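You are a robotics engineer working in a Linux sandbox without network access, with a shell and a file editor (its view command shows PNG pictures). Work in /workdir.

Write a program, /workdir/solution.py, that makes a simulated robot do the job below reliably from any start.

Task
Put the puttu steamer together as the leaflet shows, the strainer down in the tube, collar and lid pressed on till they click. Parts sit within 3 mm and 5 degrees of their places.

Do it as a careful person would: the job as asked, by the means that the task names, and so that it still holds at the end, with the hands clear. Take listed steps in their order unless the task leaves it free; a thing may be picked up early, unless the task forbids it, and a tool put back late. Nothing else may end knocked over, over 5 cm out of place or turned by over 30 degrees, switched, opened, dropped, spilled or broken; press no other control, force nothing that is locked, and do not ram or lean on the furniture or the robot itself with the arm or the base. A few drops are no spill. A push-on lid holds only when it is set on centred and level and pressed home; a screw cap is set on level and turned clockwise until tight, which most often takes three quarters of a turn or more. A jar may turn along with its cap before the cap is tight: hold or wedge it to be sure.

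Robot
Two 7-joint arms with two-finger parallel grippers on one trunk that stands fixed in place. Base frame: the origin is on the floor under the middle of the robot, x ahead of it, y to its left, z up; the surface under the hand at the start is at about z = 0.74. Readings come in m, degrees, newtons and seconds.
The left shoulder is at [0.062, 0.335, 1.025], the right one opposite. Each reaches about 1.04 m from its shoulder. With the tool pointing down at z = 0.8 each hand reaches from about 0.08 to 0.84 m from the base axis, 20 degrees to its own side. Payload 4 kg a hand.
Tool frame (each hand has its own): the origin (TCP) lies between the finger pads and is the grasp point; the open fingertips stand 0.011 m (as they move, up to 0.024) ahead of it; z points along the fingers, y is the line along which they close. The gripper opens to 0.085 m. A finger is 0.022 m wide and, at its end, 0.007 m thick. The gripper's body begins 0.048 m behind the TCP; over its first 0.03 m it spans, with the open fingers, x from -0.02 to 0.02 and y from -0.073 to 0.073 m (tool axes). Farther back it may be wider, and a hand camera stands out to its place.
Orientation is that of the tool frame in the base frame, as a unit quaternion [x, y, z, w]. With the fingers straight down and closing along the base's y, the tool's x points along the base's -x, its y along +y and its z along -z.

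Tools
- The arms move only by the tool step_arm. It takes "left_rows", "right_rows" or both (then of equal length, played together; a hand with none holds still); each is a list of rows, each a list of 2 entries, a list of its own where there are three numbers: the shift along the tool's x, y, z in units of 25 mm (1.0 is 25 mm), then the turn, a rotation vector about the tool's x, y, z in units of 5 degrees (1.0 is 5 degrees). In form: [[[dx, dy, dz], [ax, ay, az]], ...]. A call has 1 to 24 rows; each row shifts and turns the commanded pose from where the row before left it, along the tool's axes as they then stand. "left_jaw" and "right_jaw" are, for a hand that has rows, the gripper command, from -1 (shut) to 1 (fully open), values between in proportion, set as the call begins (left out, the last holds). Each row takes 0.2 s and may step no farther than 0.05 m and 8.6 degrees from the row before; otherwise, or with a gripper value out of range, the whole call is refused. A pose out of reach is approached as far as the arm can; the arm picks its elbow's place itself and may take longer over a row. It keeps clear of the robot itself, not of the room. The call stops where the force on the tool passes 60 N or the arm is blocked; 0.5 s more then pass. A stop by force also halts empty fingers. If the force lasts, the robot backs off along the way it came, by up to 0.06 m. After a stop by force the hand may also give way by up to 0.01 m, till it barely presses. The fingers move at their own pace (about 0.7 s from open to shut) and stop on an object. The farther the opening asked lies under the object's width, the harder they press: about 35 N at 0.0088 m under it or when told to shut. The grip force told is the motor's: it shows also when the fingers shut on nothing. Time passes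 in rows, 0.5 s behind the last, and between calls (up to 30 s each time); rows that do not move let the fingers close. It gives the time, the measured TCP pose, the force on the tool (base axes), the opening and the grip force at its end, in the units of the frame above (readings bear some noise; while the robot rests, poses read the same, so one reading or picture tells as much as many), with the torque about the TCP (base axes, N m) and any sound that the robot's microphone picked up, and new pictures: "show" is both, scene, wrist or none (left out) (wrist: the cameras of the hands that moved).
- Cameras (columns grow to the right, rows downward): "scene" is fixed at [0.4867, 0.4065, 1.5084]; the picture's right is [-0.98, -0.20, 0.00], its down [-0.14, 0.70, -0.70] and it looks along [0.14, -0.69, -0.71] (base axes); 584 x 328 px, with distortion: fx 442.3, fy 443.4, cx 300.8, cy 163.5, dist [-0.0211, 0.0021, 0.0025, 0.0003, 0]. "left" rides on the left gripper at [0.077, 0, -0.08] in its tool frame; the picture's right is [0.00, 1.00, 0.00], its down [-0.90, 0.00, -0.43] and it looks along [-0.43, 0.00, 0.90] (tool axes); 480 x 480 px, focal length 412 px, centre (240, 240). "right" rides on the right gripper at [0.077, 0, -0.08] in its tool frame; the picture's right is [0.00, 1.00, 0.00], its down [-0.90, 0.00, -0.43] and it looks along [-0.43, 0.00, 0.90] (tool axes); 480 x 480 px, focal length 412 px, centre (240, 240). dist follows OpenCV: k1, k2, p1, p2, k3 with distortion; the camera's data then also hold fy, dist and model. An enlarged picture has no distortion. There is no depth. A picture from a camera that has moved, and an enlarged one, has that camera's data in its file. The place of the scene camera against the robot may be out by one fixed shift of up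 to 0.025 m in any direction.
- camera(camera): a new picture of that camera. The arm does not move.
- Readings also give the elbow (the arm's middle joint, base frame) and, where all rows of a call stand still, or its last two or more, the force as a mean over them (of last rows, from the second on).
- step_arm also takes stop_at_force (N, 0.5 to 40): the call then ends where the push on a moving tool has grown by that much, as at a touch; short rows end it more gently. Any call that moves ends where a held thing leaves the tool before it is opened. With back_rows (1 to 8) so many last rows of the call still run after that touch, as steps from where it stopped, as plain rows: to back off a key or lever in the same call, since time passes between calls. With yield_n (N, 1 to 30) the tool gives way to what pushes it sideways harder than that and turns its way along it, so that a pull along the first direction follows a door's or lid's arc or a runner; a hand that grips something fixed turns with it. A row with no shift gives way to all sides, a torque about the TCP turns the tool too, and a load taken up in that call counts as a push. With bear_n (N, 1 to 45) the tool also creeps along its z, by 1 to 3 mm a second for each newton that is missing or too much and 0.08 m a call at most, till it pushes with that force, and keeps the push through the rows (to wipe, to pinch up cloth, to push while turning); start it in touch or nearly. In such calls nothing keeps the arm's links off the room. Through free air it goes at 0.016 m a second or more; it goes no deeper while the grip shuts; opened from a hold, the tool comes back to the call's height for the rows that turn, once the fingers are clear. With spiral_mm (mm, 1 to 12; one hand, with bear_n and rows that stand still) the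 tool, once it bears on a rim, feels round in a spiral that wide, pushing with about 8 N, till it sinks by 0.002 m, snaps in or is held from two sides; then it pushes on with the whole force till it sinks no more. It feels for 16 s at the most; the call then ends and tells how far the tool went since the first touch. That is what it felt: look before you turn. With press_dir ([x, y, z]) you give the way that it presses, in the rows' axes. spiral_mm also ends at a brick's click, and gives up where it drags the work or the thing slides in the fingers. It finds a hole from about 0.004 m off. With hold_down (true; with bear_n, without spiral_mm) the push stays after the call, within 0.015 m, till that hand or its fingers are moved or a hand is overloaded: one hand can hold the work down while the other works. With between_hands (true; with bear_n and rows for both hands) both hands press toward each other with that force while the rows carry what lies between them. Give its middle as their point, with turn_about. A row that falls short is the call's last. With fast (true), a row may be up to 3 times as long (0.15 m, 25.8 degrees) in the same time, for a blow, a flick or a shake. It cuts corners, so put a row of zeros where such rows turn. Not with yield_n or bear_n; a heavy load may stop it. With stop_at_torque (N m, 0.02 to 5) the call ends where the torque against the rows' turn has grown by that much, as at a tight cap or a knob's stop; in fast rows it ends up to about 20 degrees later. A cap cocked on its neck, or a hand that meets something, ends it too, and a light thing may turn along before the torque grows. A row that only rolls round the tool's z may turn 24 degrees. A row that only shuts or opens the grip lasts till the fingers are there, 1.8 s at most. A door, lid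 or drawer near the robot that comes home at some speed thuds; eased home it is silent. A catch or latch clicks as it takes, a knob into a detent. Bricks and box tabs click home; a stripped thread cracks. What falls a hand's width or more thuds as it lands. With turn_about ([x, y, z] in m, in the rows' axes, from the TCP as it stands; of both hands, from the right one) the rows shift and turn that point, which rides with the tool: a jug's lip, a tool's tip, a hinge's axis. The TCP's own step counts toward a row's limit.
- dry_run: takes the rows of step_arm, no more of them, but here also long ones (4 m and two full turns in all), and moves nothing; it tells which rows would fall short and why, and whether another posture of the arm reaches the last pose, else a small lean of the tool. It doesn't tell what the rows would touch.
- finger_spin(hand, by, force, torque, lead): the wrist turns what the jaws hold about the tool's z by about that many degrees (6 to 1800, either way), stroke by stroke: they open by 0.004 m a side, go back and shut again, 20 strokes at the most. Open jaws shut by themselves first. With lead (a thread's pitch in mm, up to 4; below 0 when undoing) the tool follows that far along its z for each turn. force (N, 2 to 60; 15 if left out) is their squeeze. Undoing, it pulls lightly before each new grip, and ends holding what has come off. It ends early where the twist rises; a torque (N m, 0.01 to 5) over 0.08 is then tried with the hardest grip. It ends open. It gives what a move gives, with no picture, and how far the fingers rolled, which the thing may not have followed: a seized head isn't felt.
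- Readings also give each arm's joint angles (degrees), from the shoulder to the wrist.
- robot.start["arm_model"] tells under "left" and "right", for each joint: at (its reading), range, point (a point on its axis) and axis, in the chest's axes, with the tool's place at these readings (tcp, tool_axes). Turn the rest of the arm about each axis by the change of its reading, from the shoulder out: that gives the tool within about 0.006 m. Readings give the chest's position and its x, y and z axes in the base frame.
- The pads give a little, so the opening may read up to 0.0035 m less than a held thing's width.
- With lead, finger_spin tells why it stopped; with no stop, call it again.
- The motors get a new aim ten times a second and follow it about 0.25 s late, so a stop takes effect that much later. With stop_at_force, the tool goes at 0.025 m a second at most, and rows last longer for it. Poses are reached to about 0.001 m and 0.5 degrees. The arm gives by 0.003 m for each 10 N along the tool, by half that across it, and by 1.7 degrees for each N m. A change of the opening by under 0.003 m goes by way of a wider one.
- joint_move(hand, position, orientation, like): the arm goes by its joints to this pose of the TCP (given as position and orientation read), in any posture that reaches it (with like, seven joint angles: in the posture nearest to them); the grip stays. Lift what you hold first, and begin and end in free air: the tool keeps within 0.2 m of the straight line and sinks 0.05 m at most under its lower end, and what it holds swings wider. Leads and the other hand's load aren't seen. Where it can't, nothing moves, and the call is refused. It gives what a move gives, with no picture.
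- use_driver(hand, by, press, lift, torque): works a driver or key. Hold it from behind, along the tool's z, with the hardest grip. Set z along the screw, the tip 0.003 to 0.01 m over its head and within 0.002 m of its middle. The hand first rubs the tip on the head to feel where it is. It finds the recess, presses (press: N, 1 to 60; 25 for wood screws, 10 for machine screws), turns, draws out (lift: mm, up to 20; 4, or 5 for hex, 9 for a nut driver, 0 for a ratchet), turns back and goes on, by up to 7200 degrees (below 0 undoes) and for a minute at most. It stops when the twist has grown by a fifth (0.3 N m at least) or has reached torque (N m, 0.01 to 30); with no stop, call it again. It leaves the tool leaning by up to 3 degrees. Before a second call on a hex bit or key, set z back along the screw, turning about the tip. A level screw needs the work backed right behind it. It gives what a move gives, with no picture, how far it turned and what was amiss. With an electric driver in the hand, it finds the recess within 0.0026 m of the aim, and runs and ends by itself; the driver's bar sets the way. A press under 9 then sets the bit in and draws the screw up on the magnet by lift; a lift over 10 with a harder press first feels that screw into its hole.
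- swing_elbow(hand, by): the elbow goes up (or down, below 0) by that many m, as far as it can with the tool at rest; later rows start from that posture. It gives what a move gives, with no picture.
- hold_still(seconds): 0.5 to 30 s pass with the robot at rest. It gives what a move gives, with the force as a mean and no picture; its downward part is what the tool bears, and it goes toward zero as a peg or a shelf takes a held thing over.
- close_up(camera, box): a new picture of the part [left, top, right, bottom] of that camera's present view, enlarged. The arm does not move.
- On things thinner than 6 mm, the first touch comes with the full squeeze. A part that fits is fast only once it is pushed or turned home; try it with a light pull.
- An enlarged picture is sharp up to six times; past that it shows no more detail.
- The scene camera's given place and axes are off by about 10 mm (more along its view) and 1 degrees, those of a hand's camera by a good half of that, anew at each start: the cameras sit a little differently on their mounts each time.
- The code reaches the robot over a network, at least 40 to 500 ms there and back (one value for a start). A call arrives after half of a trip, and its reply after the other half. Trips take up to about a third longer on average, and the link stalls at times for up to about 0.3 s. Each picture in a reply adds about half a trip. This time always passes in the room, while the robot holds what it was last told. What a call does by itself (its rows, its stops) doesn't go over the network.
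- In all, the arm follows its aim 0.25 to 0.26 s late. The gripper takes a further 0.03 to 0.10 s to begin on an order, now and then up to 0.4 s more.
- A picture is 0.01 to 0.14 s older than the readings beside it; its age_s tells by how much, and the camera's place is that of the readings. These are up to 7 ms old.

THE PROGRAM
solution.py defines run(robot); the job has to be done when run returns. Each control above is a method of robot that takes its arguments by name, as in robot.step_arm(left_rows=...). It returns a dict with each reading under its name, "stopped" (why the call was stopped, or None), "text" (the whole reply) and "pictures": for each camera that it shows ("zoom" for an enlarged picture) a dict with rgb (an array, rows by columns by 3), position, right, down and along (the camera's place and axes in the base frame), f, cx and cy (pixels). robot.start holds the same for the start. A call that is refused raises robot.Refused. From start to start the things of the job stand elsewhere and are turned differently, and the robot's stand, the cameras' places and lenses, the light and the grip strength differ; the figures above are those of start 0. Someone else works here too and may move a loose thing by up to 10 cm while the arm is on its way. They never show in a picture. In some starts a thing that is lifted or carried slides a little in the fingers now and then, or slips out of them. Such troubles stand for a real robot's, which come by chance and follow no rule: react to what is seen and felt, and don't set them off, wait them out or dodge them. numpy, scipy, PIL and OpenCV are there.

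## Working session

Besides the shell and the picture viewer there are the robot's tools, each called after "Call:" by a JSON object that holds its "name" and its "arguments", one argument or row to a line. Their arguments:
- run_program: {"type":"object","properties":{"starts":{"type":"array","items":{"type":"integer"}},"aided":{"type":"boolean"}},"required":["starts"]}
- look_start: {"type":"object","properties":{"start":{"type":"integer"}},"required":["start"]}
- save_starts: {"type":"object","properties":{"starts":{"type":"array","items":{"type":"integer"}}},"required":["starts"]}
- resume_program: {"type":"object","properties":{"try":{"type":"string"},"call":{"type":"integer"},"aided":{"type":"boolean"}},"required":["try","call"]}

Start 0 reads:
t: 0.0
left_position: [0.4511, 0.0891, 1.0915]
left_orientation: [-0.001, 1.0, 0.0, 0.0]
left_force: [0.4, -0.8, 0.1]
left_moment: [0.02, 0.03, -0.04]
left_width: 0.0852
left_finger_force: 0.0
left_joint angles: [17.3, 21.9, -22.2, 72.6, 8.1, 87.0, 141.5]
left_elbow: [0.2097, 0.2884, 1.4167]
right_position: [0.4976, -0.3455, 1.0428]
right_orientation: [-0.001, 1.0, 0.0, 0.001]
right_force: [0.0, -0.4, -0.1]
right_moment: [0.01, 0.0, -0.02]
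right_width: 0.0853
right_finger_force: 0.1
right_joint angles: [41.6, 28.6, 69.7, 86.7, -26.9, 83.3, -151.0]
right_elbow: [0.2228, -0.2008, 1.39]
chest position: [-0.0001, -0.0, 1.0248]
chest axes: [[1.0, 0.0004, 0.0], [-0.0004, 1.0, 0.0], [0.0, 0.0, 1.0]]
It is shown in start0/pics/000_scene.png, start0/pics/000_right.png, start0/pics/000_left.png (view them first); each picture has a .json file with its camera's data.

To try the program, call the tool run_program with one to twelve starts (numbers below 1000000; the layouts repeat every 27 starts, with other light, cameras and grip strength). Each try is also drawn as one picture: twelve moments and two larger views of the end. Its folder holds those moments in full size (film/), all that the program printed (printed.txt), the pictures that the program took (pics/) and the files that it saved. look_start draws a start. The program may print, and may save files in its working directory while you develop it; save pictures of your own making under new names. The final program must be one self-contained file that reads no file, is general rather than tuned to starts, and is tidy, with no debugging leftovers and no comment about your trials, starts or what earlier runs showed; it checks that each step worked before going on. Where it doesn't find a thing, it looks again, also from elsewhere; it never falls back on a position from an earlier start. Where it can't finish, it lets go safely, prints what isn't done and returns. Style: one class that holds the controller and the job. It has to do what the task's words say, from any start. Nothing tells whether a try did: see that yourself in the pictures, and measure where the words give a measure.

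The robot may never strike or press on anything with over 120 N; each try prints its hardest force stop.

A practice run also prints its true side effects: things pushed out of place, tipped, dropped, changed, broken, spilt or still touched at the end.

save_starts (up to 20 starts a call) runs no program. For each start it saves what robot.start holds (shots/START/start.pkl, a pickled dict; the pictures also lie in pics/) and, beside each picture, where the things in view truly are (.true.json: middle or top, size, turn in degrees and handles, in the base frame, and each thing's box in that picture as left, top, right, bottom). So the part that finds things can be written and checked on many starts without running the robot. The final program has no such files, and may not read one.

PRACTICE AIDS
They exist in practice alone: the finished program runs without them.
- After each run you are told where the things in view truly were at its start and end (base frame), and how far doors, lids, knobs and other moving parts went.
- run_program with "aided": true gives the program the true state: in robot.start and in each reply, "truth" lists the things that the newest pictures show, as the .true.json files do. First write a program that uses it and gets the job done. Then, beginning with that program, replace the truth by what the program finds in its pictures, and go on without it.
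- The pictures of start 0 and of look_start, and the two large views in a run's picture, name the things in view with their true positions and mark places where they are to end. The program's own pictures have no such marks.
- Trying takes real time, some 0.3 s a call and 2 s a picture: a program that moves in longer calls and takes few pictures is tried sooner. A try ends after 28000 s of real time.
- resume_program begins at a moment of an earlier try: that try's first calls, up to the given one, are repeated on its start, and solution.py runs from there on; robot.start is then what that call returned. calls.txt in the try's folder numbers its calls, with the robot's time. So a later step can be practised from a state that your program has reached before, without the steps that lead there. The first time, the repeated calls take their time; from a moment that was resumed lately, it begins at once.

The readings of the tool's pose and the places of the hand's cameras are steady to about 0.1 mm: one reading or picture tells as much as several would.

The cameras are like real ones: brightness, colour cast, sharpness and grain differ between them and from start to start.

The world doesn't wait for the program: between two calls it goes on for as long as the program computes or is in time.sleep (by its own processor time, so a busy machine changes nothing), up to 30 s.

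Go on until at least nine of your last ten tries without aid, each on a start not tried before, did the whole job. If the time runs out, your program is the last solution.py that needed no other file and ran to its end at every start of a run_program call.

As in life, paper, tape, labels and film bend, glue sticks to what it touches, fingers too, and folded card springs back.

```bash
cd /workdir; ls -laR . | head -50; cat start0/pics/*.json; nproc; python3 --version
```

```text
.:
total 16
drwxr-xr-x  4 agent agent 4096 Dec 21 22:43 .
drwxr-xr-x 22 root  root  4096 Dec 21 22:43 ..
drwxr-xr-x  2 agent agent 4096 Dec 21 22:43 pics
drwxr-xr-x  3 agent agent 4096 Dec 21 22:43 start0

./pics:
total 8
drwxr-xr-x 2 agent agent 4096 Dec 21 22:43 .
drwxr-xr-x 4 agent agent 4096 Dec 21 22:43 ..

./start0:
total 12
drwxr-xr-x 3 agent agent 4096 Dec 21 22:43 .
drwxr-xr-x 4 agent agent 4096 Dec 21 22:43 ..
drwxr-xr-x 2 agent agent 4096 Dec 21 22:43 pics

./start0/pics:
total 780
drwxr-xr-x 2 agent agent   4096 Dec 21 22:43 .
drwxr-xr-x 3 agent agent   4096 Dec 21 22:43 ..
-rw-r--r-- 1 agent agent    195 Jan  1  1970 000_left.json
-rw-r--r-- 1 agent agent 280405 Jan  1  1970 000_left.png
-rw-r--r-- 1 agent agent    196 Jan  1  1970 000_right.json
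-rw-r--r-- 1 agent agent 241686 Jan  1  1970 000_right.png
-rw-r--r-- 1 agent agent    275 Jan  1  1970 000_scene.json
-rw-r--r-- 1 agent agent 248114 Jan  1  1970 000_scene.png
{"position": [0.3744, 0.089, 1.1712], "right": [-0.0005, 1.0, 0.0012], "down": [0.9018, -0.0001, 0.4322], "along": [0.4322, 0.0013, -0.9018], "f": 412.2, "cx": 240.0, "cy": 240.0, "age_s": 0.083}{"position": [0.4198, -0.3448, 1.1211], "right": [-0.0011, 1.0, 0.0001], "down": [0.9013, 0.0009, 0.4332], "along": [0.4332, 0.0006, -0.9013], "f": 412.2, "cx": 240.0, "cy": 240.0, "age_s": 0.072}{"position": [0.4867, 0.4065, 1.5084], "right": [-0.9791, -0.2034, 0.0], "down": [-0.145, 0.698, -0.7013], "along": [0.1427, -0.6866, -0.7129], "f": 442.3, "cx": 300.8, "cy": 163.5, "fy": 443.4, "dist": [-0.0211, 0.0021, 0.0025, 0.0003, 0], "model": "radial", "age_s": 0.093}2
Python 3.13.15
```

View /workdir/start0/pics/000_scene.png

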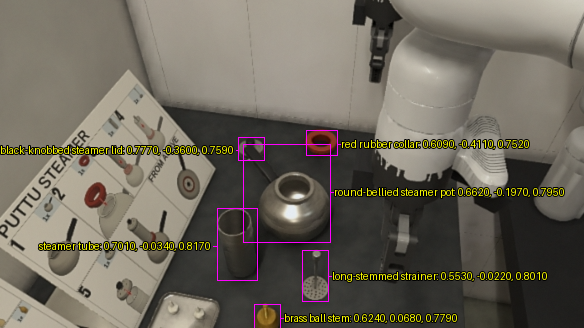

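View /workdir/start0/pics/000_right.png

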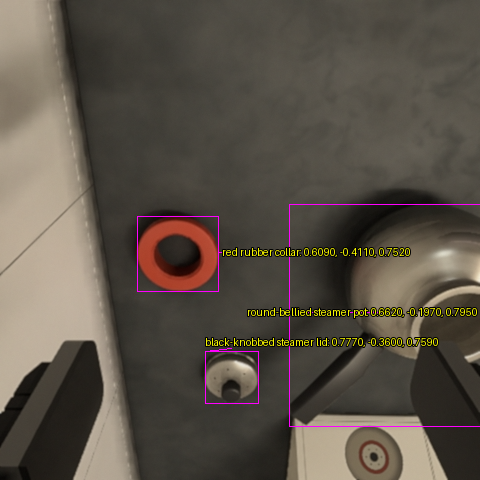

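View /workdir/start0/pics/000_left.png

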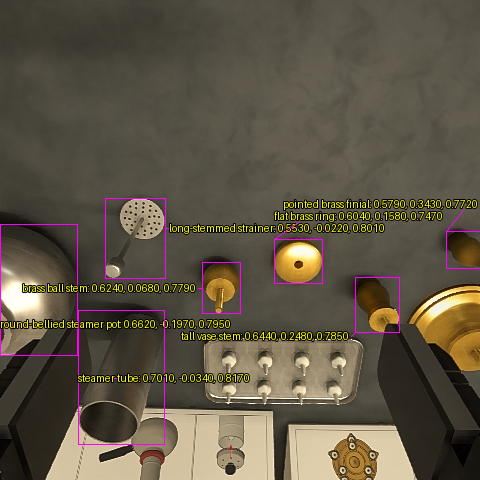

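Call:
{"name": "save_starts", "arguments": {
  "starts": [0,1,2,3,4,5,6,7,8,9,10,11,12,13]
}}

```text
shots/0: start.pkl, pics/000_scene.true.json, pics/000_right.true.json, pics/000_left.true.json
shots/1: start.pkl, pics/000_scene.true.json, pics/000_right.true.json, pics/000_left.true.json
shots/2: start.pkl, pics/000_scene.true.json, pics/000_right.true.json, pics/000_left.true.json
shots/3: start.pkl, pics/000_scene.true.json, pics/000_right.true.json, pics/000_left.true.json
shots/4: start.pkl, pics/000_scene.true.json, pics/000_right.true.json, pics/000_left.true.json
shots/5: start.pkl, pics/000_scene.true.json, pics/000_right.true.json, pics/000_left.true.json
shots/6: start.pkl, pics/000_scene.true.json, pics/000_right.true.json, pics/000_left.true.json
shots/7: start.pkl, pics/000_scene.true.json, pics/000_right.true.json, pics/000_left.true.json
shots/8: start.pkl, pics/000_scene.true.json, pics/000_right.true.json, pics/000_left.true.json
shots/9: start.pkl, pics/000_scene.true.json, pics/000_right.true.json, pics/000_left.true.json
shots/10: start.pkl, pics/000_scene.true.json, pics/000_right.true.json, pics/000_left.true.json
shots/11: start.pkl, pics/000_scene.true.json, pics/000_right.true.json, pics/000_left.true.json
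shots/12: start.pkl, pics/000_scene.true.json, pics/000_right.true.json, pics/000_left.true.json
shots/13: start.pkl, pics/000_scene.true.json, pics/000_right.true.json, pics/000_left.true.json
```

Call:
{"name": "look_start", "arguments": {
  "start": 1
}}

```text
t: 0.0
left_position: [0.5434, 0.0069, 1.0848]
left_orientation: [0.0, 1.0, 0.0, 0.0]
left_force: [0.1, -0.1, -0.7]
left_moment: [0.03, 0.01, 0.0]
left_width: 0.0852
left_finger_force: 0.1
left_joint angles: [31.0, 40.4, -7.6, 41.1, 4.9, 98.7, 144.0]
left_elbow: [0.2981, 0.194, 1.346]
right_position: [0.3063, -0.343, 1.037]
right_orientation: [0.0, 1.0, 0.0, -0.001]
right_force: [-0.1, 0.7, -0.1]
right_moment: [0.0, 0.01, -0.02]
right_width: 0.0851
right_finger_force: 0.1
right_joint angles: [-100.5, -29.7, -60.2, 113.6, -25.7, 83.1, -132.7]
right_elbow: [0.091, -0.1197, 1.3876]
chest position: [-0.0001, 0.0001, 1.0247]
chest axes: [[1.0, 0.0, 0.0], [0.0, 1.0, 0.0], [0.0, 0.0, 1.0]]
pictures: runs/002_start1/pics/000_scene.png, runs/002_start1/pics/000_right.png, runs/002_start1/pics/000_left.png
```

```bash
cd /workdir; cat shots/0/pics/000_scene.true.json; echo; cat shots/0/pics/000_left.true.json; echo; ls shots/0 shots/0/pics; python3 -c "
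import pickle
s=pickle.load(open('shots/0/start.pkl','rb'))
for k,v in s.items():
    if k=='pictures':
        for c,p in v.items(): print(c,{a:(b if a!='rgb' else b.shape) for a,b in p.items()})
    else: print(k,':',v)
"
```

```text
{"time_s": 0.0, "things": [{"name": "round-bellied steamer pot", "centre": [0.662, -0.197, 0.795], "size": [0.186, 0.227, 0.11], "yaw": -96.0, "tilt": 0, "foot_top_z": [0.74, 0.85], "box": [243, 144, 330, 242]}, {"name": "steamer tube", "centre": [0.701, -0.034, 0.817], "size": [0.058, 0.058, 0.155], "yaw": 52.0, "tilt": 0, "foot_top_z": [0.74, 0.895], "box": [217, 208, 257, 280]}, {"name": "long-stemmed strainer", "centre": [0.553, -0.022, 0.801], "size": [0.05, 0.05, 0.122], "yaw": 170.0, "tilt": 0, "foot_top_z": [0.74, 0.862], "box": [302, 250, 328, 301]}, {"name": "red rubber collar", "centre": [0.609, -0.411, 0.752], "size": [0.078, 0.078, 0.024], "yaw": 132.0, "tilt": 0, "foot_top_z": [0.74, 0.764], "box": [306, 130, 337, 155]}, {"name": "black-knobbed steamer lid", "centre": [0.777, -0.36, 0.759], "size": [0.066, 0.066, 0.039], "yaw": 12.0, "tilt": 0, "foot_top_z": [0.74, 0.779], "box": [238, 137, 264, 160]}, {"name": "brass ball stem", "centre": [0.624, 0.068, 0.779], "size": [0.044, 0.043, 0.079], "yaw": 90.0, "tilt": 0, "foot_top_z": [0.74, 0.819], "box": [254, 304, 280, 334]}, {"name": "flat brass ring", "centre": [0.604, 0.158, 0.747], "size": [0.056, 0.056, 0.014], "yaw": -90.0, "tilt": 0, "foot_top_z": [0.74, 0.754]}, {"name": "tall vase stem", "centre": [0.644, 0.248, 0.785], "size": [0.037, 0.036, 0.09], "yaw": 90.0, "tilt": 0, "foot_top_z": [0.74, 0.83]}, {"name": "pointed brass finial", "centre": [0.579, 0.343, 0.772], "size": [0.031, 0.031, 0.064], "yaw": 90.0, "tilt": 0, "foot_top_z": [0.74, 0.804]}]}
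{"time_s": 0.0, "things": [{"name": "round-bellied steamer pot", "centre": [0.662, -0.197, 0.795], "size": [0.186, 0.227, 0.11], "yaw": -96.0, "tilt": 0, "foot_top_z": [0.74, 0.85], "box": [0, 224, 77, 355]}, {"name": "steamer tube", "centre": [0.701, -0.034, 0.817], "size": [0.058, 0.058, 0.155], "yaw": 52.0, "tilt": 0, "foot_top_z": [0.74, 0.895], "box": [78, 310, 164, 444]}, {"name": "long-stemmed strainer", "centre": [0.553, -0.022, 0.801], "size": [0.05, 0.05, 0.122], "yaw": 170.0, "tilt": 0, "foot_top_z": [0.74, 0.862], "box": [105, 198, 165, 278]}, {"name": "red rubber collar", "centre": [0.609, -0.411, 0.752], "size": [0.078, 0.078, 0.024], "yaw": 132.0, "tilt": 0, "foot_top_z": [0.74, 0.764]}, {"name": "black-knobbed steamer lid", "centre": [0.777, -0.36, 0.759], "size": [0.066, 0.066, 0.039], "yaw": 12.0, "tilt": 0, "foot_top_z": [0.74, 0.779]}, {"name": "brass ball stem", "centre": [0.624, 0.068, 0.779], "size": [0.044, 0.043, 0.079], "yaw": 90.0, "tilt": 0, "foot_top_z": [0.74, 0.819], "box": [202, 262, 240, 313]}, {"name": "flat brass ring", "centre": [0.604, 0.158, 0.747], "size": [0.056, 0.056, 0.014], "yaw": -90.0, "tilt": 0, "foot_top_z": [0.74, 0.754], "box": [274, 239, 322, 283]}, {"name": "tall vase stem", "centre": [0.644, 0.248, 0.785], "size": [0.037, 0.036, 0.09], "yaw": 90.0, "tilt": 0, "foot_top_z": [0.74, 0.83], "box": [355, 277, 399, 332]}, {"name": "pointed brass finial", "centre": [0.579, 0.343, 0.772], "size": [0.031, 0.031, 0.064], "yaw": 90.0, "tilt": 0, "foot_top_z": [0.74, 0.804], "box": [446, 231, 480, 268]}]}
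shots/0:
pics
start.pkl

shots/0/pics:
000_left.json
000_left.png
000_left.true.json
000_right.json
000_right.png
000_right.true.json
000_scene.json
000_scene.png
000_scene.true.json
stopped : None
text : t: 0.0
left_position: [0.4511, 0.0891, 1.0915]
left_orientation: [-0.001, 1.0, 0.0, 0.0]
left_force: [0.4, -0.8, 0.1]
left_moment: [0.02, 0.03, -0.04]
left_width: 0.0852
left_finger_force: 0.0
left_joint angles: [17.3, 21.9, -22.2, 72.6, 8.1, 87.0, 141.5]
left_elbow: [0.2097, 0.2884, 1.4167]
right_position: [0.4976, -0.3455, 1.0428]
right_orientation: [-0.001, 1.0, 0.0, 0.001]
right_force: [0.0, -0.4, -0.1]
right_moment: [0.01, 0.0, -0.02]
right_width: 0.0853
right_finger_force: 0.1
right_joint angles: [41.6, 28.6, 69.7, 86.7, -26.9, 83.3, -151.0]
right_elbow: [0.2228, -0.2008, 1.39]
chest position: [-0.0001, -0.0, 1.0248]
chest axes: [[1.0, 0.0004, 0.0], [-0.0004, 1.0, 0.0], [0.0, 0.0, 1.0]]
t : 0.0
left_position : [0.4511, 0.0891, 1.0915]
left_orientation : [-0.001, 1.0, 0.0, 0.0]
left_force : [0.4, -0.8, 0.1]
left_moment : [0.02, 0.03, -0.04]
left_width : 0.0852
left_finger_force : 0.0
left_joint angles : [17.3, 21.9, -22.2, 72.6, 8.1, 87.0, 141.5]
left_elbow : [0.2097, 0.2884, 1.4167]
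right_position : [0.4976, -0.3455, 1.0428]
right_orientation : [-0.001, 1.0, 0.0, 0.001]
right_force : [0.0, -0.4, -0.1]
right_moment : [0.01, 0.0, -0.02]
right_width : 0.0853
right_finger_force : 0.1
right_joint angles : [41.6, 28.6, 69.7, 86.7, -26.9, 83.3, -151.0]
right_elbow : [0.2228, -0.2008, 1.39]
chest position : [-0.0001, -0.0, 1.0248]
chest axes : [[1.0, 0.0004, 0.0], [-0.0004, 1.0, 0.0], [0.0, 0.0, 1.0]]
scene {'position': array([0.4867, 0.4065, 1.5084]), 'right': array([-0.9791, -0.2034,  0.    ]), 'down': array([-0.145 ,  0.698 , -0.7013]), 'along': array([ 0.1427, -0.6866, -0.7129]), 'f': 442.3, 'cx': 300.8, 'cy': 163.5, 'fy': 443.4, 'dist': array([-0.0211,  0.0021,  0.0025,  0.0003,  0.    ]), 'model': 'radial', 'age_s': 0.093, 'rgb': (328, 584, 3)}
right {'position': array([ 0.4198, -0.3448,  1.1211]), 'right': array([-1.1e-03,  1.0e+00,  1.0e-04]), 'down': array([9.013e-01, 9.000e-04, 4.332e-01]), 'along': array([ 4.332e-01,  6.000e-04, -9.013e-01]), 'f': 412.2, 'cx': 240.0, 'cy': 240.0, 'age_s': 0.072, 'rgb': (480, 480, 3)}
left {'position': array([0.3744, 0.089 , 1.1712]), 'right': array([-5.0e-04,  1.0e+00,  1.2e-03]), 'down': array([ 9.018e-01, -1.000e-04,  4.322e-01]), 'along': array([ 0.4322,  0.0013, -0.9018]), 'f': 412.2, 'cx': 240.0, 'cy': 240.0, 'age_s': 0.083, 'rgb': (480, 480, 3)}
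arm_model : {'left': {'at': [17.3, 21.9, -22.21, 72.58, 8.12, 87.04, 141.5], 'range': [[-175.0, 175.0], [-126.0, 126.0], [-175.0, 175.0], [2.0, 145.0], [-175.0, 175.0], [-117.0, 117.0], [-175.0, 175.0]], 'point': [[0.06, 0.33, -0.1284], [0.0616, 0.3351, 0.0], [0.1384, 0.3179, 0.1952], [0.2094, 0.2896, 0.3913], [0.3685, 0.1551, 0.3814], [0.4512, 0.0892, 0.376], [0.4511, 0.089, 0.2085]], 'axis': [[0.0, 0.0, -1.0], [0.2974, 0.9548, 0.0], [0.3561, -0.1109, 0.9279], [0.6102, 0.7796, -0.141], [0.7819, -0.6213, -0.0516], [0.6221, 0.7829, 0.0001], [0.0001, 0.0, -1.0]], 'slides': [False, False, False, False, False, False, False], 'tcp': [0.4511, 0.0891, 0.0665], 'tool_axes': [[-1.0, -0.0005, -0.0001], [-0.0005, 1.0, 0.0], [0.0001, 0.0, -1.0]]}, 'right': {'at': [41.55, 28.6, 69.67, 86.7, -26.88, 83.3, -151.02], 'range': [[-175.0, 175.0], [-126.0, 126.0], [-175.0, 175.0], [2.0, 145.0], [-175.0, 175.0], [-117.0, 117.0], [-175.0, 175.0]], 'point': [[0.06, -0.33, -0.1284], [0.0636, -0.334, 0.0], [0.1432, -0.272, 0.1847], [0.221, -0.2001, 0.3666], [0.4047, -0.295, 0.3396], [0.4969, -0.3457, 0.3274], [0.4972, -0.3456, 0.16]], 'axis': [[0.0, 0.0, 1.0], [-0.6633, 0.7483, 0.0], [-0.3582, -0.3175, -0.878], [0.3857, 0.8061, -0.4489], [-0.8695, 0.4803, 0.1154], [0.4835, 0.8753, 0.0003], [-0.0013, 0.0004, 1.0]], 'slides': [False, False, False, False, False, False, False], 'tcp': [0.4973, -0.3457, 0.0179], 'tool_axes': [[-1.0, -0.0011, -0.0013], [-0.0011, 1.0, -0.0004], [0.0013, -0.0004, -1.0]]}}
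```

Call:
{"name": "save_starts", "arguments": {
  "starts": [14,15,16,17,18,19,20,21,22,23,24,25,26]
}}

```text
shots/14: start.pkl, pics/000_scene.true.json, pics/000_right.true.json, pics/000_left.true.json
shots/15: start.pkl, pics/000_scene.true.json, pics/000_right.true.json, pics/000_left.true.json
shots/16: start.pkl, pics/000_scene.true.json, pics/000_right.true.json, pics/000_left.true.json
shots/17: start.pkl, pics/000_scene.true.json, pics/000_right.true.json, pics/000_left.true.json
shots/18: start.pkl, pics/000_scene.true.json, pics/000_right.true.json, pics/000_left.true.json
shots/19: start.pkl, pics/000_scene.true.json, pics/000_right.true.json, pics/000_left.true.json
shots/20: start.pkl, pics/000_scene.true.json, pics/000_right.true.json, pics/000_left.true.json
shots/21: start.pkl, pics/000_scene.true.json, pics/000_right.true.json, pics/000_left.true.json
shots/22: start.pkl, pics/000_scene.true.json, pics/000_right.true.json, pics/000_left.true.json
shots/23: start.pkl, pics/000_scene.true.json, pics/000_right.true.json, pics/000_left.true.json
shots/24: start.pkl, pics/000_scene.true.json, pics/000_right.true.json, pics/000_left.true.json
shots/25: start.pkl, pics/000_scene.true.json, pics/000_right.true.json, pics/000_left.true.json
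shots/26: start.pkl, pics/000_scene.true.json, pics/000_right.true.json, pics/000_left.true.json
```

```bash
cd /workdir; mkdir -p dev; cat > dev/overview.py <<'E'
import pickle, json, numpy as np, cv2
from PIL import Image
ims=[]
for i in range(27):
    s=pickle.load(open(f'shots/{i}/start.pkl','rb'))
    th={}
    for c in ['scene','left','right']:
        for t in json.load(open(f'shots/{i}/pics/000_{c}.true.json'))['things']: th[t['name']]=t
    print(i,'L',s['left_position'],'R',s['right_position'],'cam',s['pictures']['scene']['position'])
    for n,t in th.items():
        print('    ',n[-22:].ljust(22),t['centre'],t['size'],t['yaw'],t['foot_top_z'])
    im=s['pictures']['scene']['rgb'].copy()
    cv2.putText(im,str(i),(5,25),0,1,(255,255,0),2)
    ims.append(im)
for k in range(3):
    a=ims[9*k:9*k+9]
    Image.fromarray(np.vstack([np.hstack(a[3*j:3*j+3]) for j in range(3)])).save(f'dev/ov{k}.png')
E
python3 dev/overview.py > dev/ov.txt; head -90 dev/ov.txt
```

```text
0 L [0.4511, 0.0891, 1.0915] R [0.4976, -0.3455, 1.0428] cam [0.4867 0.4065 1.5084]
     nd-bellied steamer pot [0.662, -0.197, 0.795] [0.186, 0.227, 0.11] -96.0 [0.74, 0.85]
     steamer tube           [0.701, -0.034, 0.817] [0.058, 0.058, 0.155] 52.0 [0.74, 0.895]
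     long-stemmed strainer  [0.553, -0.022, 0.801] [0.05, 0.05, 0.122] 170.0 [0.74, 0.862]
     red rubber collar      [0.609, -0.411, 0.752] [0.078, 0.078, 0.024] 132.0 [0.74, 0.764]
     ck-knobbed steamer lid [0.777, -0.36, 0.759] [0.066, 0.066, 0.039] 12.0 [0.74, 0.779]
     brass ball stem        [0.624, 0.068, 0.779] [0.044, 0.043, 0.079] 90.0 [0.74, 0.819]
     flat brass ring        [0.604, 0.158, 0.747] [0.056, 0.056, 0.014] -90.0 [0.74, 0.754]
     tall vase stem         [0.644, 0.248, 0.785] [0.037, 0.036, 0.09] 90.0 [0.74, 0.83]
     pointed brass finial   [0.579, 0.343, 0.772] [0.031, 0.031, 0.064] 90.0 [0.74, 0.804]
1 L [0.5434, 0.0069, 1.0848] R [0.3063, -0.343, 1.037] cam [ 0.2429 -0.1285  1.7432]
     nd-bellied steamer pot [0.622, -0.192, 0.795] [0.186, 0.227, 0.11] -91.0 [0.74, 0.85]
     steamer tube           [0.441, -0.133, 0.817] [0.058, 0.058, 0.155] -59.0 [0.74, 0.895]
     long-stemmed strainer  [0.551, -0.018, 0.801] [0.05, 0.05, 0.122] 158.0 [0.74, 0.862]
     red rubber collar      [0.732, -0.413, 0.752] [0.078, 0.078, 0.024] -4.0 [0.74, 0.764]
     ck-knobbed steamer lid [0.561, -0.349, 0.759] [0.066, 0.066, 0.039] 57.0 [0.74, 0.779]
     brass ball stem        [0.574, 0.068, 0.779] [0.044, 0.043, 0.079] 90.0 [0.74, 0.819]
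     flat brass ring        [0.554, 0.158, 0.747] [0.056, 0.056, 0.014] -90.0 [0.74, 0.754]
     cotton wick            [0.699, 0.22, 0.761] [0.019, 0.018, 0.035] 90.0 [0.744, 0.779]
     tall vase stem         [0.594, 0.248, 0.785] [0.037, 0.036, 0.09] 90.0 [0.74, 0.83]
     steel wick tray        [0.724, 0.148, 0.744] [0.21, 0.115, 0.009] -90.0 [0.74, 0.749]
2 L [0.5405, 0.0552, 1.1113] R [0.3201, -0.3303, 1.0448] cam [0.3147 0.4122 1.3537]
     nd-bellied steamer pot [0.635, -0.259, 0.795] [0.186, 0.227, 0.11] -89.0 [0.74, 0.85]
     steamer tube           [0.623, -0.058, 0.817] [0.058, 0.058, 0.155] 82.0 [0.74, 0.895]
     long-stemmed strainer  [0.528, -0.081, 0.801] [0.05, 0.05, 0.122] 125.0 [0.74, 0.862]
     red rubber collar      [0.484, -0.434, 0.752] [0.078, 0.078, 0.024] -57.0 [0.74, 0.764]
     ck-knobbed steamer lid [0.704, -0.414, 0.759] [0.066, 0.066, 0.039] 37.0 [0.74, 0.779]
     brass ball stem        [0.624, 0.018, 0.779] [0.044, 0.043, 0.079] 90.0 [0.74, 0.819]
     flat brass ring        [0.604, 0.108, 0.747] [0.056, 0.056, 0.014] -90.0 [0.74, 0.754]
     tall vase stem         [0.644, 0.198, 0.785] [0.037, 0.036, 0.09] 90.0 [0.74, 0.83]
     cotton wick            [0.799, 0.026, 0.761] [0.019, 0.018, 0.035] 59.0 [0.744, 0.779]
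     pointed brass finial   [0.579, 0.293, 0.772] [0.031, 0.031, 0.064] 90.0 [0.74, 0.804]
     steel wick tray        [0.774, 0.098, 0.744] [0.21, 0.115, 0.009] -90.0 [0.74, 0.749]
3 L [0.3762, -0.0057, 1.0462] R [0.4613, -0.4248, 1.1096] cam [ 0.2188 -0.058   2.0488]
     nd-bellied steamer pot [0.683, -0.287, 0.795] [0.186, 0.227, 0.11] -87.0 [0.74, 0.85]
     steamer tube           [0.763, -0.127, 0.817] [0.058, 0.058, 0.155] -113.0 [0.74, 0.895]
     long-stemmed strainer  [0.5, -0.179, 0.801] [0.05, 0.05, 0.122] 60.0 [0.74, 0.862]
     red rubber collar      [0.458, -0.392, 0.752] [0.078, 0.078, 0.024] -7.0 [0.74, 0.764]
     ck-knobbed steamer lid [0.612, -0.443, 0.759] [0.066, 0.066, 0.039] 174.0 [0.74, 0.779]
     brass ball stem        [0.624, -0.032, 0.779] [0.044, 0.043, 0.079] 90.0 [0.74, 0.819]
     flat brass ring        [0.604, 0.058, 0.747] [0.056, 0.056, 0.014] -90.0 [0.74, 0.754]
     tall vase stem         [0.644, 0.148, 0.785] [0.037, 0.036, 0.09] 90.0 [0.74, 0.83]
     pointed brass finial   [0.579, 0.243, 0.772] [0.031, 0.031, 0.064] 90.0 [0.74, 0.804]
4 L [0.4519, 0.0832, 1.1015] R [0.4386, -0.3207, 1.0824] cam [ 0.4107 -0.1201  1.7755]
     nd-bellied steamer pot [0.681, -0.191, 0.795] [0.186, 0.227, 0.11] -94.0 [0.74, 0.85]
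     steamer tube           [0.758, -0.038, 0.817] [0.058, 0.058, 0.155] -3.0 [0.74, 0.895]
     long-stemmed strainer  [0.671, -0.02, 0.801] [0.05, 0.05, 0.122] -148.0 [0.74, 0.862]
     red rubber collar      [0.477, -0.289, 0.752] [0.078, 0.078, 0.024] 53.0 [0.74, 0.764]
     ck-knobbed steamer lid [0.723, -0.37, 0.759] [0.066, 0.066, 0.039] -15.0 [0.74, 0.779]
     brass ball stem        [0.674, 0.068, 0.779] [0.044, 0.043, 0.079] 90.0 [0.74, 0.819]
     flat brass ring        [0.654, 0.158, 0.747] [0.056, 0.056, 0.014] -90.0 [0.74, 0.754]
     tall vase stem         [0.694, 0.248, 0.785] [0.037, 0.036, 0.09] 90.0 [0.74, 0.83]
5 L [0.3764, 0.0059, 1.0256] R [0.4402, -0.4096, 1.0719] cam [0.365  0.4698 1.4016]
     nd-bellied steamer pot [0.639, -0.168, 0.795] [0.186, 0.227, 0.11] -92.0 [0.74, 0.85]
     steamer tube           [0.748, -0.022, 0.817] [0.058, 0.058, 0.155] 179.0 [0.74, 0.895]
     long-stemmed strainer  [0.421, -0.067, 0.801] [0.05, 0.05, 0.122] 99.0 [0.74, 0.862]
     red rubber collar      [0.395, -0.331, 0.752] [0.078, 0.078, 0.024] 29.0 [0.74, 0.764]
     ck-knobbed steamer lid [0.661, -0.373, 0.759] [0.066, 0.066, 0.039] 160.0 [0.74, 0.779]
     brass ball stem        [0.574, 0.068, 0.779] [0.044, 0.043, 0.079] 90.0 [0.74, 0.819]
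     flat brass ring        [0.554, 0.158, 0.747] [0.056, 0.056, 0.014] -90.0 [0.74, 0.754]
     tall vase stem         [0.594, 0.248, 0.785] [0.037, 0.036, 0.09] 90.0 [0.74, 0.83]
     cotton wick            [0.699, 0.124, 0.761] [0.019, 0.018, 0.035] -176.0 [0.744, 0.779]
6 L [0.3734, -0.0449, 1.0546] R [0.2748, -0.3683, 1.0628] cam [0.4088 0.3067 1.4803]
     nd-bellied steamer pot [0.635, -0.254, 0.795] [0.186, 0.227, 0.11] -90.0 [0.74, 0.85]
     steamer tube           [0.407, -0.35, 0.817] [0.058, 0.058, 0.155] -149.0 [0.74, 0.895]
     long-stemmed strainer  [0.711, -0.115, 0.801] [0.05, 0.05, 0.122] -164.0 [0.74, 0.862]
     red rubber collar      [0.533, -0.443, 0.752] [0.078, 0.078, 0.024] 135.0 [0.74, 0.764]
     ck-knobbed steamer lid [0.688, -0.44, 0.759] [0.066, 0.066, 0.039] 132.0 [0.74, 0.779]
     brass ball stem        [0.574, 0.018, 0.779] [0.044, 0.043, 0.079] 90.0 [0.74, 0.819]
     flat brass ring        [0.554, 0.108, 0.747] [0.056, 0.056, 0.014] -90.0 [0.74, 0.754]
     tall vase stem         [0.594, 0.198, 0.785] [0.037, 0.036, 0.09] 90.0 [0.74, 0.83]
     cotton wick            [0.699, 0.026, 0.761] [0.019, 0.018, 0.035] -129.0 [0.744, 0.779]
7 L [0.3762, 0.0069, 1.1253] R [0.4619, -0.424, 1.0234] cam [0.4488 0.2901 1.6124]
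     nd-bellied steamer pot [0.68, -0.244, 0.795] [0.186, 0.227, 0.11] -100.0 [0.74, 0.85]
     steamer tube           [0.717, -0.072, 0.817] [0.058, 0.058, 0.155] 164.0 [0.74, 0.895]
     long-stemmed strainer  [0.474, -0.123, 0.801] [0.05, 0.05, 0.122] -18.0 [0.74, 0.862]
     red rubber collar      [0.444, -0.319, 0.752] [0.078, 0.078, 0.024] -170.0 [0.74, 0.764]
     ck-knobbed steamer lid [0.663, -0.461, 0.759] [0.066, 0.066, 0.039] 18.0 [0.74, 0.779]
     brass ball stem        [0.624, 0.018, 0.779] [0.044, 0.043, 0.079] 90.0 [0.74, 0.819]
8 L [0.3747, 0.0331, 1.0292] R [0.422, -0.4634, 1.0701] cam [0.212  0.7356 1.5394]
     nd-bellied steamer pot [0.656, -0.316, 0.795] [0.186, 0.227, 0.11] -88.0 [0.74, 0.85]
     steamer tube           [0.681, -0.135, 0.817] [0.058, 0.058, 0.155] -143.0 [0.74, 0.895]
     long-stemmed strainer  [0.588, -0.118, 0.801] [0.05, 0.05, 0.122] 76.0 [0.74, 0.862]
     red rubber collar      [0.491, -0.11, 0.752] [0.078, 0.078, 0.024] 76.0 [0.74, 0.764]
     ck-knobbed steamer lid [0.806, -0.479, 0.759] [0.066, 0.066, 0.039] -74.0 [0.74, 0.779]
     flat brass ring        [0.604, 0.058, 0.747] [0.056, 0.056, 0.014] -90.0 [0.74, 0.754]
     brass ball stem        [0.624, -0.032, 0.779] [0.044, 0.043, 0.079] 90.0 [0.74, 0.819]
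     tall vase stem         [0.644, 0.148, 0.785] [0.037, 0.036, 0.09] 90.0 [0.74, 0.83]
     pointed brass finial   [0.579, 0.243, 0.772] [0.031, 0.031, 0.064] 90.0 [0.74, 0.804]
9 L [0.5421, 0.04, 1.0872] R [0.4315, -0.3305, 1.1067] cam [ 0.3922 -0.1726  1.7777]
```

View /workdir/dev/ov0.png

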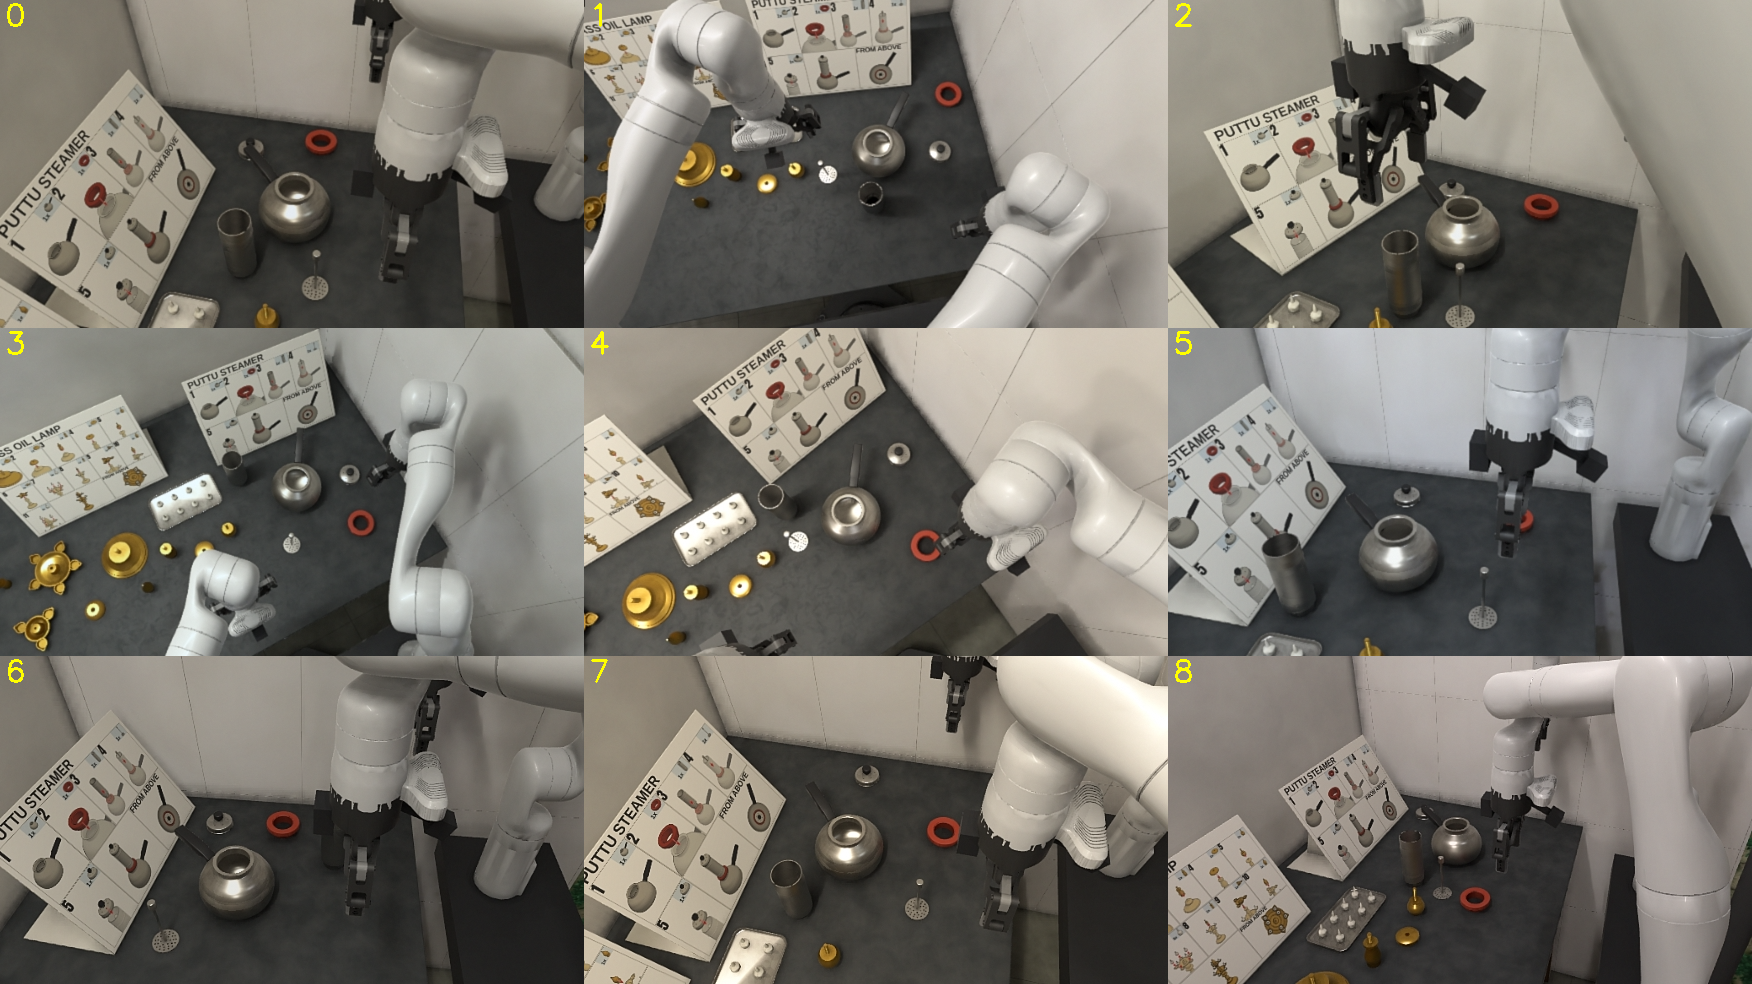

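View /workdir/dev/ov1.png

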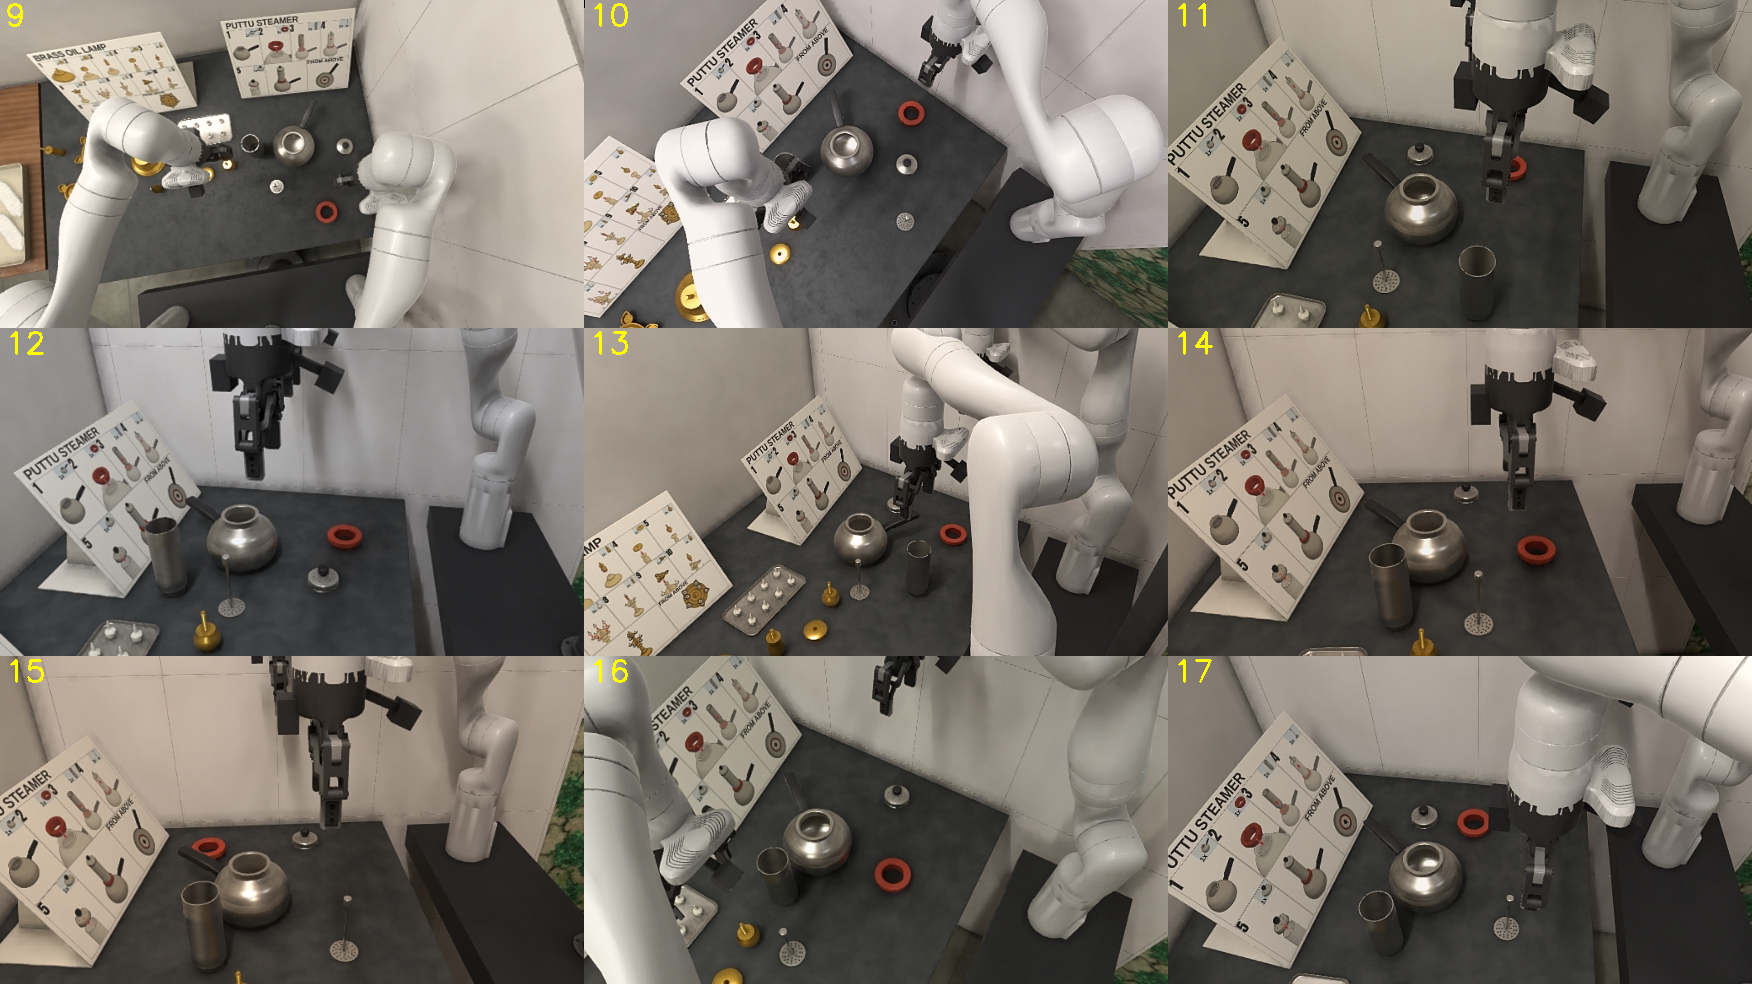

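```bash
cd /workdir; cat > dev/tab.py <<'E'
import pickle, json, numpy as np
for i in range(27):
    s=pickle.load(open(f'shots/{i}/start.pkl','rb'))
    th={}
    for c in ['scene','left','right']:
        for t in json.load(open(f'shots/{i}/pics/000_{c}.true.json'))['things']: th[t['name']]=t
    o=f"{i:2d} "
    for k in ['steamer pot','tube','strainer','collar','lid','ball stem']:
        t=[t for n,t in th.items() if n.endswith(k)]
        o+= f"{k[-4:]} {t[0]['centre'][0]:.3f},{t[0]['centre'][1]:.3f} " if t else f"{k[-4:]}      -       "
        if k=='steamer pot' and t: o+=f"{t[0]['yaw']:.0f} "
    print(o, 'L',np.round(s['left_position'],2),'R',np.round(s['right_position'],2), set((tuple(t['size'])+(t['tilt'],)) for n,t in th.items() if 'tube' in n))
E
python3 dev/tab.py
```

```text
 0  pot 0.662,-0.197 -96 tube 0.701,-0.034 iner 0.553,-0.022 llar 0.609,-0.411 lid 0.777,-0.360 stem 0.624,0.068  L [0.45 0.09 1.09] R [ 0.5  -0.35  1.04] {(0.058, 0.058, 0.155, 0)}
 1  pot 0.622,-0.192 -91 tube 0.441,-0.133 iner 0.551,-0.018 llar 0.732,-0.413 lid 0.561,-0.349 stem 0.574,0.068  L [0.54 0.01 1.08] R [ 0.31 -0.34  1.04] {(0.058, 0.058, 0.155, 0)}
 2  pot 0.635,-0.259 -89 tube 0.623,-0.058 iner 0.528,-0.081 llar 0.484,-0.434 lid 0.704,-0.414 stem 0.624,0.018  L [0.54 0.06 1.11] R [ 0.32 -0.33  1.04] {(0.058, 0.058, 0.155, 0)}
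 3  pot 0.683,-0.287 -87 tube 0.763,-0.127 iner 0.500,-0.179 llar 0.458,-0.392 lid 0.612,-0.443 stem 0.624,-0.032  L [ 0.38 -0.01  1.05] R [ 0.46 -0.42  1.11] {(0.058, 0.058, 0.155, 0)}
 4  pot 0.681,-0.191 -94 tube 0.758,-0.038 iner 0.671,-0.020 llar 0.477,-0.289 lid 0.723,-0.370 stem 0.674,0.068  L [0.45 0.08 1.1 ] R [ 0.44 -0.32  1.08] {(0.058, 0.058, 0.155, 0)}
 5  pot 0.639,-0.168 -92 tube 0.748,-0.022 iner 0.421,-0.067 llar 0.395,-0.331 lid 0.661,-0.373 stem 0.574,0.068  L [0.38 0.01 1.03] R [ 0.44 -0.41  1.07] {(0.058, 0.058, 0.155, 0)}
 6  pot 0.635,-0.254 -90 tube 0.407,-0.350 iner 0.711,-0.115 llar 0.533,-0.443 lid 0.688,-0.440 stem 0.574,0.018  L [ 0.37 -0.04  1.05] R [ 0.27 -0.37  1.06] {(0.058, 0.058, 0.155, 0)}
 7  pot 0.680,-0.244 -100 tube 0.717,-0.072 iner 0.474,-0.123 llar 0.444,-0.319 lid 0.663,-0.461 stem 0.624,0.018  L [0.38 0.01 1.13] R [ 0.46 -0.42  1.02] {(0.058, 0.058, 0.155, 0)}
 8  pot 0.656,-0.316 -88 tube 0.681,-0.135 iner 0.588,-0.118 llar 0.491,-0.110 lid 0.806,-0.479 stem 0.624,-0.032  L [0.37 0.03 1.03] R [ 0.42 -0.46  1.07] {(0.058, 0.058, 0.155, 0)}
 9  pot 0.639,-0.202 -89 tube 0.611,-0.043 iner 0.466,-0.096 llar 0.343,-0.263 lid 0.573,-0.375 stem 0.574,0.068  L [0.54 0.04 1.09] R [ 0.43 -0.33  1.11] {(0.058, 0.058, 0.155, 0)}
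10  pot 0.625,-0.197 -92 tube 0.660,-0.037 iner 0.335,-0.125 llar 0.516,-0.393 lid 0.432,-0.259 stem 0.574,0.068  L [0.54 0.02 1.07] R [ 0.48 -0.41  1.05] {(0.058, 0.058, 0.155, 0)}
11  pot 0.598,-0.194 -86 tube 0.407,-0.004 iner 0.584,-0.025 llar 0.400,-0.370 lid 0.623,-0.377 stem 0.574,0.068  L [0.38 0.02 1.13] R [ 0.49 -0.4   1.05] {(0.058, 0.058, 0.155, 0)}
12  pot 0.624,-0.200 -86 tube 0.691,-0.055 iner 0.561,-0.026 llar 0.369,-0.268 lid 0.400,-0.125 stem 0.574,0.068  L [0.45 0.08 1.11] R [ 0.5  -0.34  1.08] {(0.058, 0.058, 0.155, 0)}
13  pot 0.592,-0.164 -180 tube 0.407,-0.080 iner 0.529,0.004 llar 0.406,-0.307 lid 0.621,-0.348 stem 0.574,0.068  L [0.38 0.01 1.12] R [ 0.45 -0.42  1.12] {(0.058, 0.058, 0.155, 0)}
14  pot 0.719,-0.187 -94 tube 0.729,-0.016 iner 0.585,-0.007 llar 0.462,-0.187 lid 0.607,-0.416 stem 0.674,0.068  L [0.54 0.05 1.07] R [ 0.47 -0.42  1.11] {(0.058, 0.058, 0.155, 0)}
15  pot 0.602,-0.181 -90 tube 0.631,-0.024 iner 0.398,-0.036 llar 0.669,-0.358 lid 0.440,-0.396 stem 0.574,0.068  L [0.45 0.07 1.1 ] R [ 0.49 -0.39  1.09] {(0.058, 0.058, 0.155, 0)}
16  pot 0.608,-0.241 -90 tube 0.569,-0.092 iner 0.483,0.000 llar 0.391,-0.245 lid 0.489,-0.446 stem 0.574,0.018  L [0.54 0.05 1.07] R [ 0.48 -0.4   1.1 ] {(0.058, 0.058, 0.155, 0)}
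17  pot 0.608,-0.191 -90 tube 0.618,-0.035 iner 0.395,-0.098 llar 0.491,-0.347 lid 0.613,-0.359 stem 0.574,0.068  L [0.38 0.01 1.12] R [ 0.32 -0.33  1.04] {(0.058, 0.058, 0.155, 0)}
18  pot 0.469,-0.129 83 tube 0.706,-0.162 iner 0.497,-0.412 llar 0.482,-0.299 lid 0.687,-0.267 stem 0.574,0.068  L [ 0.54 -0.01  1.08] R [ 0.41 -0.41  1.12] {(0.058, 0.058, 0.155, 0)}
19  pot 0.636,-0.265 -95 tube 0.655,-0.095 iner 0.508,-0.116 llar 0.426,-0.427 lid 0.558,-0.433 stem 0.574,0.018  L [0.54 0.03 1.07] R [ 0.43 -0.45  1.12] {(0.058, 0.058, 0.155, 0)}
20  pot 0.713,-0.190 -88 tube 0.671,-0.007 iner 0.513,-0.196 llar 0.586,-0.375 lid 0.703,-0.407 stem 0.674,0.068  L [0.54 0.05 1.08] R [ 0.5  -0.37  1.1 ] {(0.058, 0.058, 0.155, 0)}
21  pot 0.634,-0.219 -90 tube 0.427,-0.111 iner 0.478,-0.022 llar 0.449,-0.349 lid 0.637,-0.035 stem      -        L [0.48 0.55 1.03] R [ 0.44 -0.4   1.06] {(0.058, 0.058, 0.155, 0)}
22  pot 0.733,-0.225 -93 tube 0.582,-0.025 iner 0.516,-0.187 llar 0.507,-0.335 lid 0.814,-0.039 stem 0.674,0.068  L [0.45 0.08 1.04] R [ 0.4  -0.36  1.11] {(0.058, 0.058, 0.155, 0)}
23  pot 0.596,-0.182 -91 tube 0.714,-0.018 iner 0.579,-0.030 llar 0.513,-0.390 lid 0.626,-0.419 stem 0.574,0.068  L [0.46 0.07 1.09] R [ 0.33 -0.32  1.09] {(0.058, 0.058, 0.155, 0)}
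24  pot 0.628,-0.161 -90 tube 0.667,-0.015 iner 0.377,-0.077 llar 0.425,-0.345 lid 0.584,-0.391 stem 0.574,0.068  L [ 0.38 -0.    1.03] R [ 0.46 -0.42  1.08] {(0.058, 0.058, 0.155, 0)}
25  pot 0.641,-0.180 -90 tube 0.607,-0.025 iner 0.400,0.010 llar 0.526,-0.353 lid 0.687,-0.378 stem 0.574,0.068  L [0.38 0.01 1.03] R [ 0.51 -0.37  1.06] {(0.058, 0.058, 0.155, 0)}
26  pot 0.617,-0.226 -94 tube 0.610,-0.064 iner 0.425,-0.060 llar 0.412,-0.274 lid 0.640,-0.402 stem 0.574,0.068  L [ 0.54 -0.02  1.06] R [ 0.46 -0.42  1.07] {(0.058, 0.058, 0.155, 0)}
```

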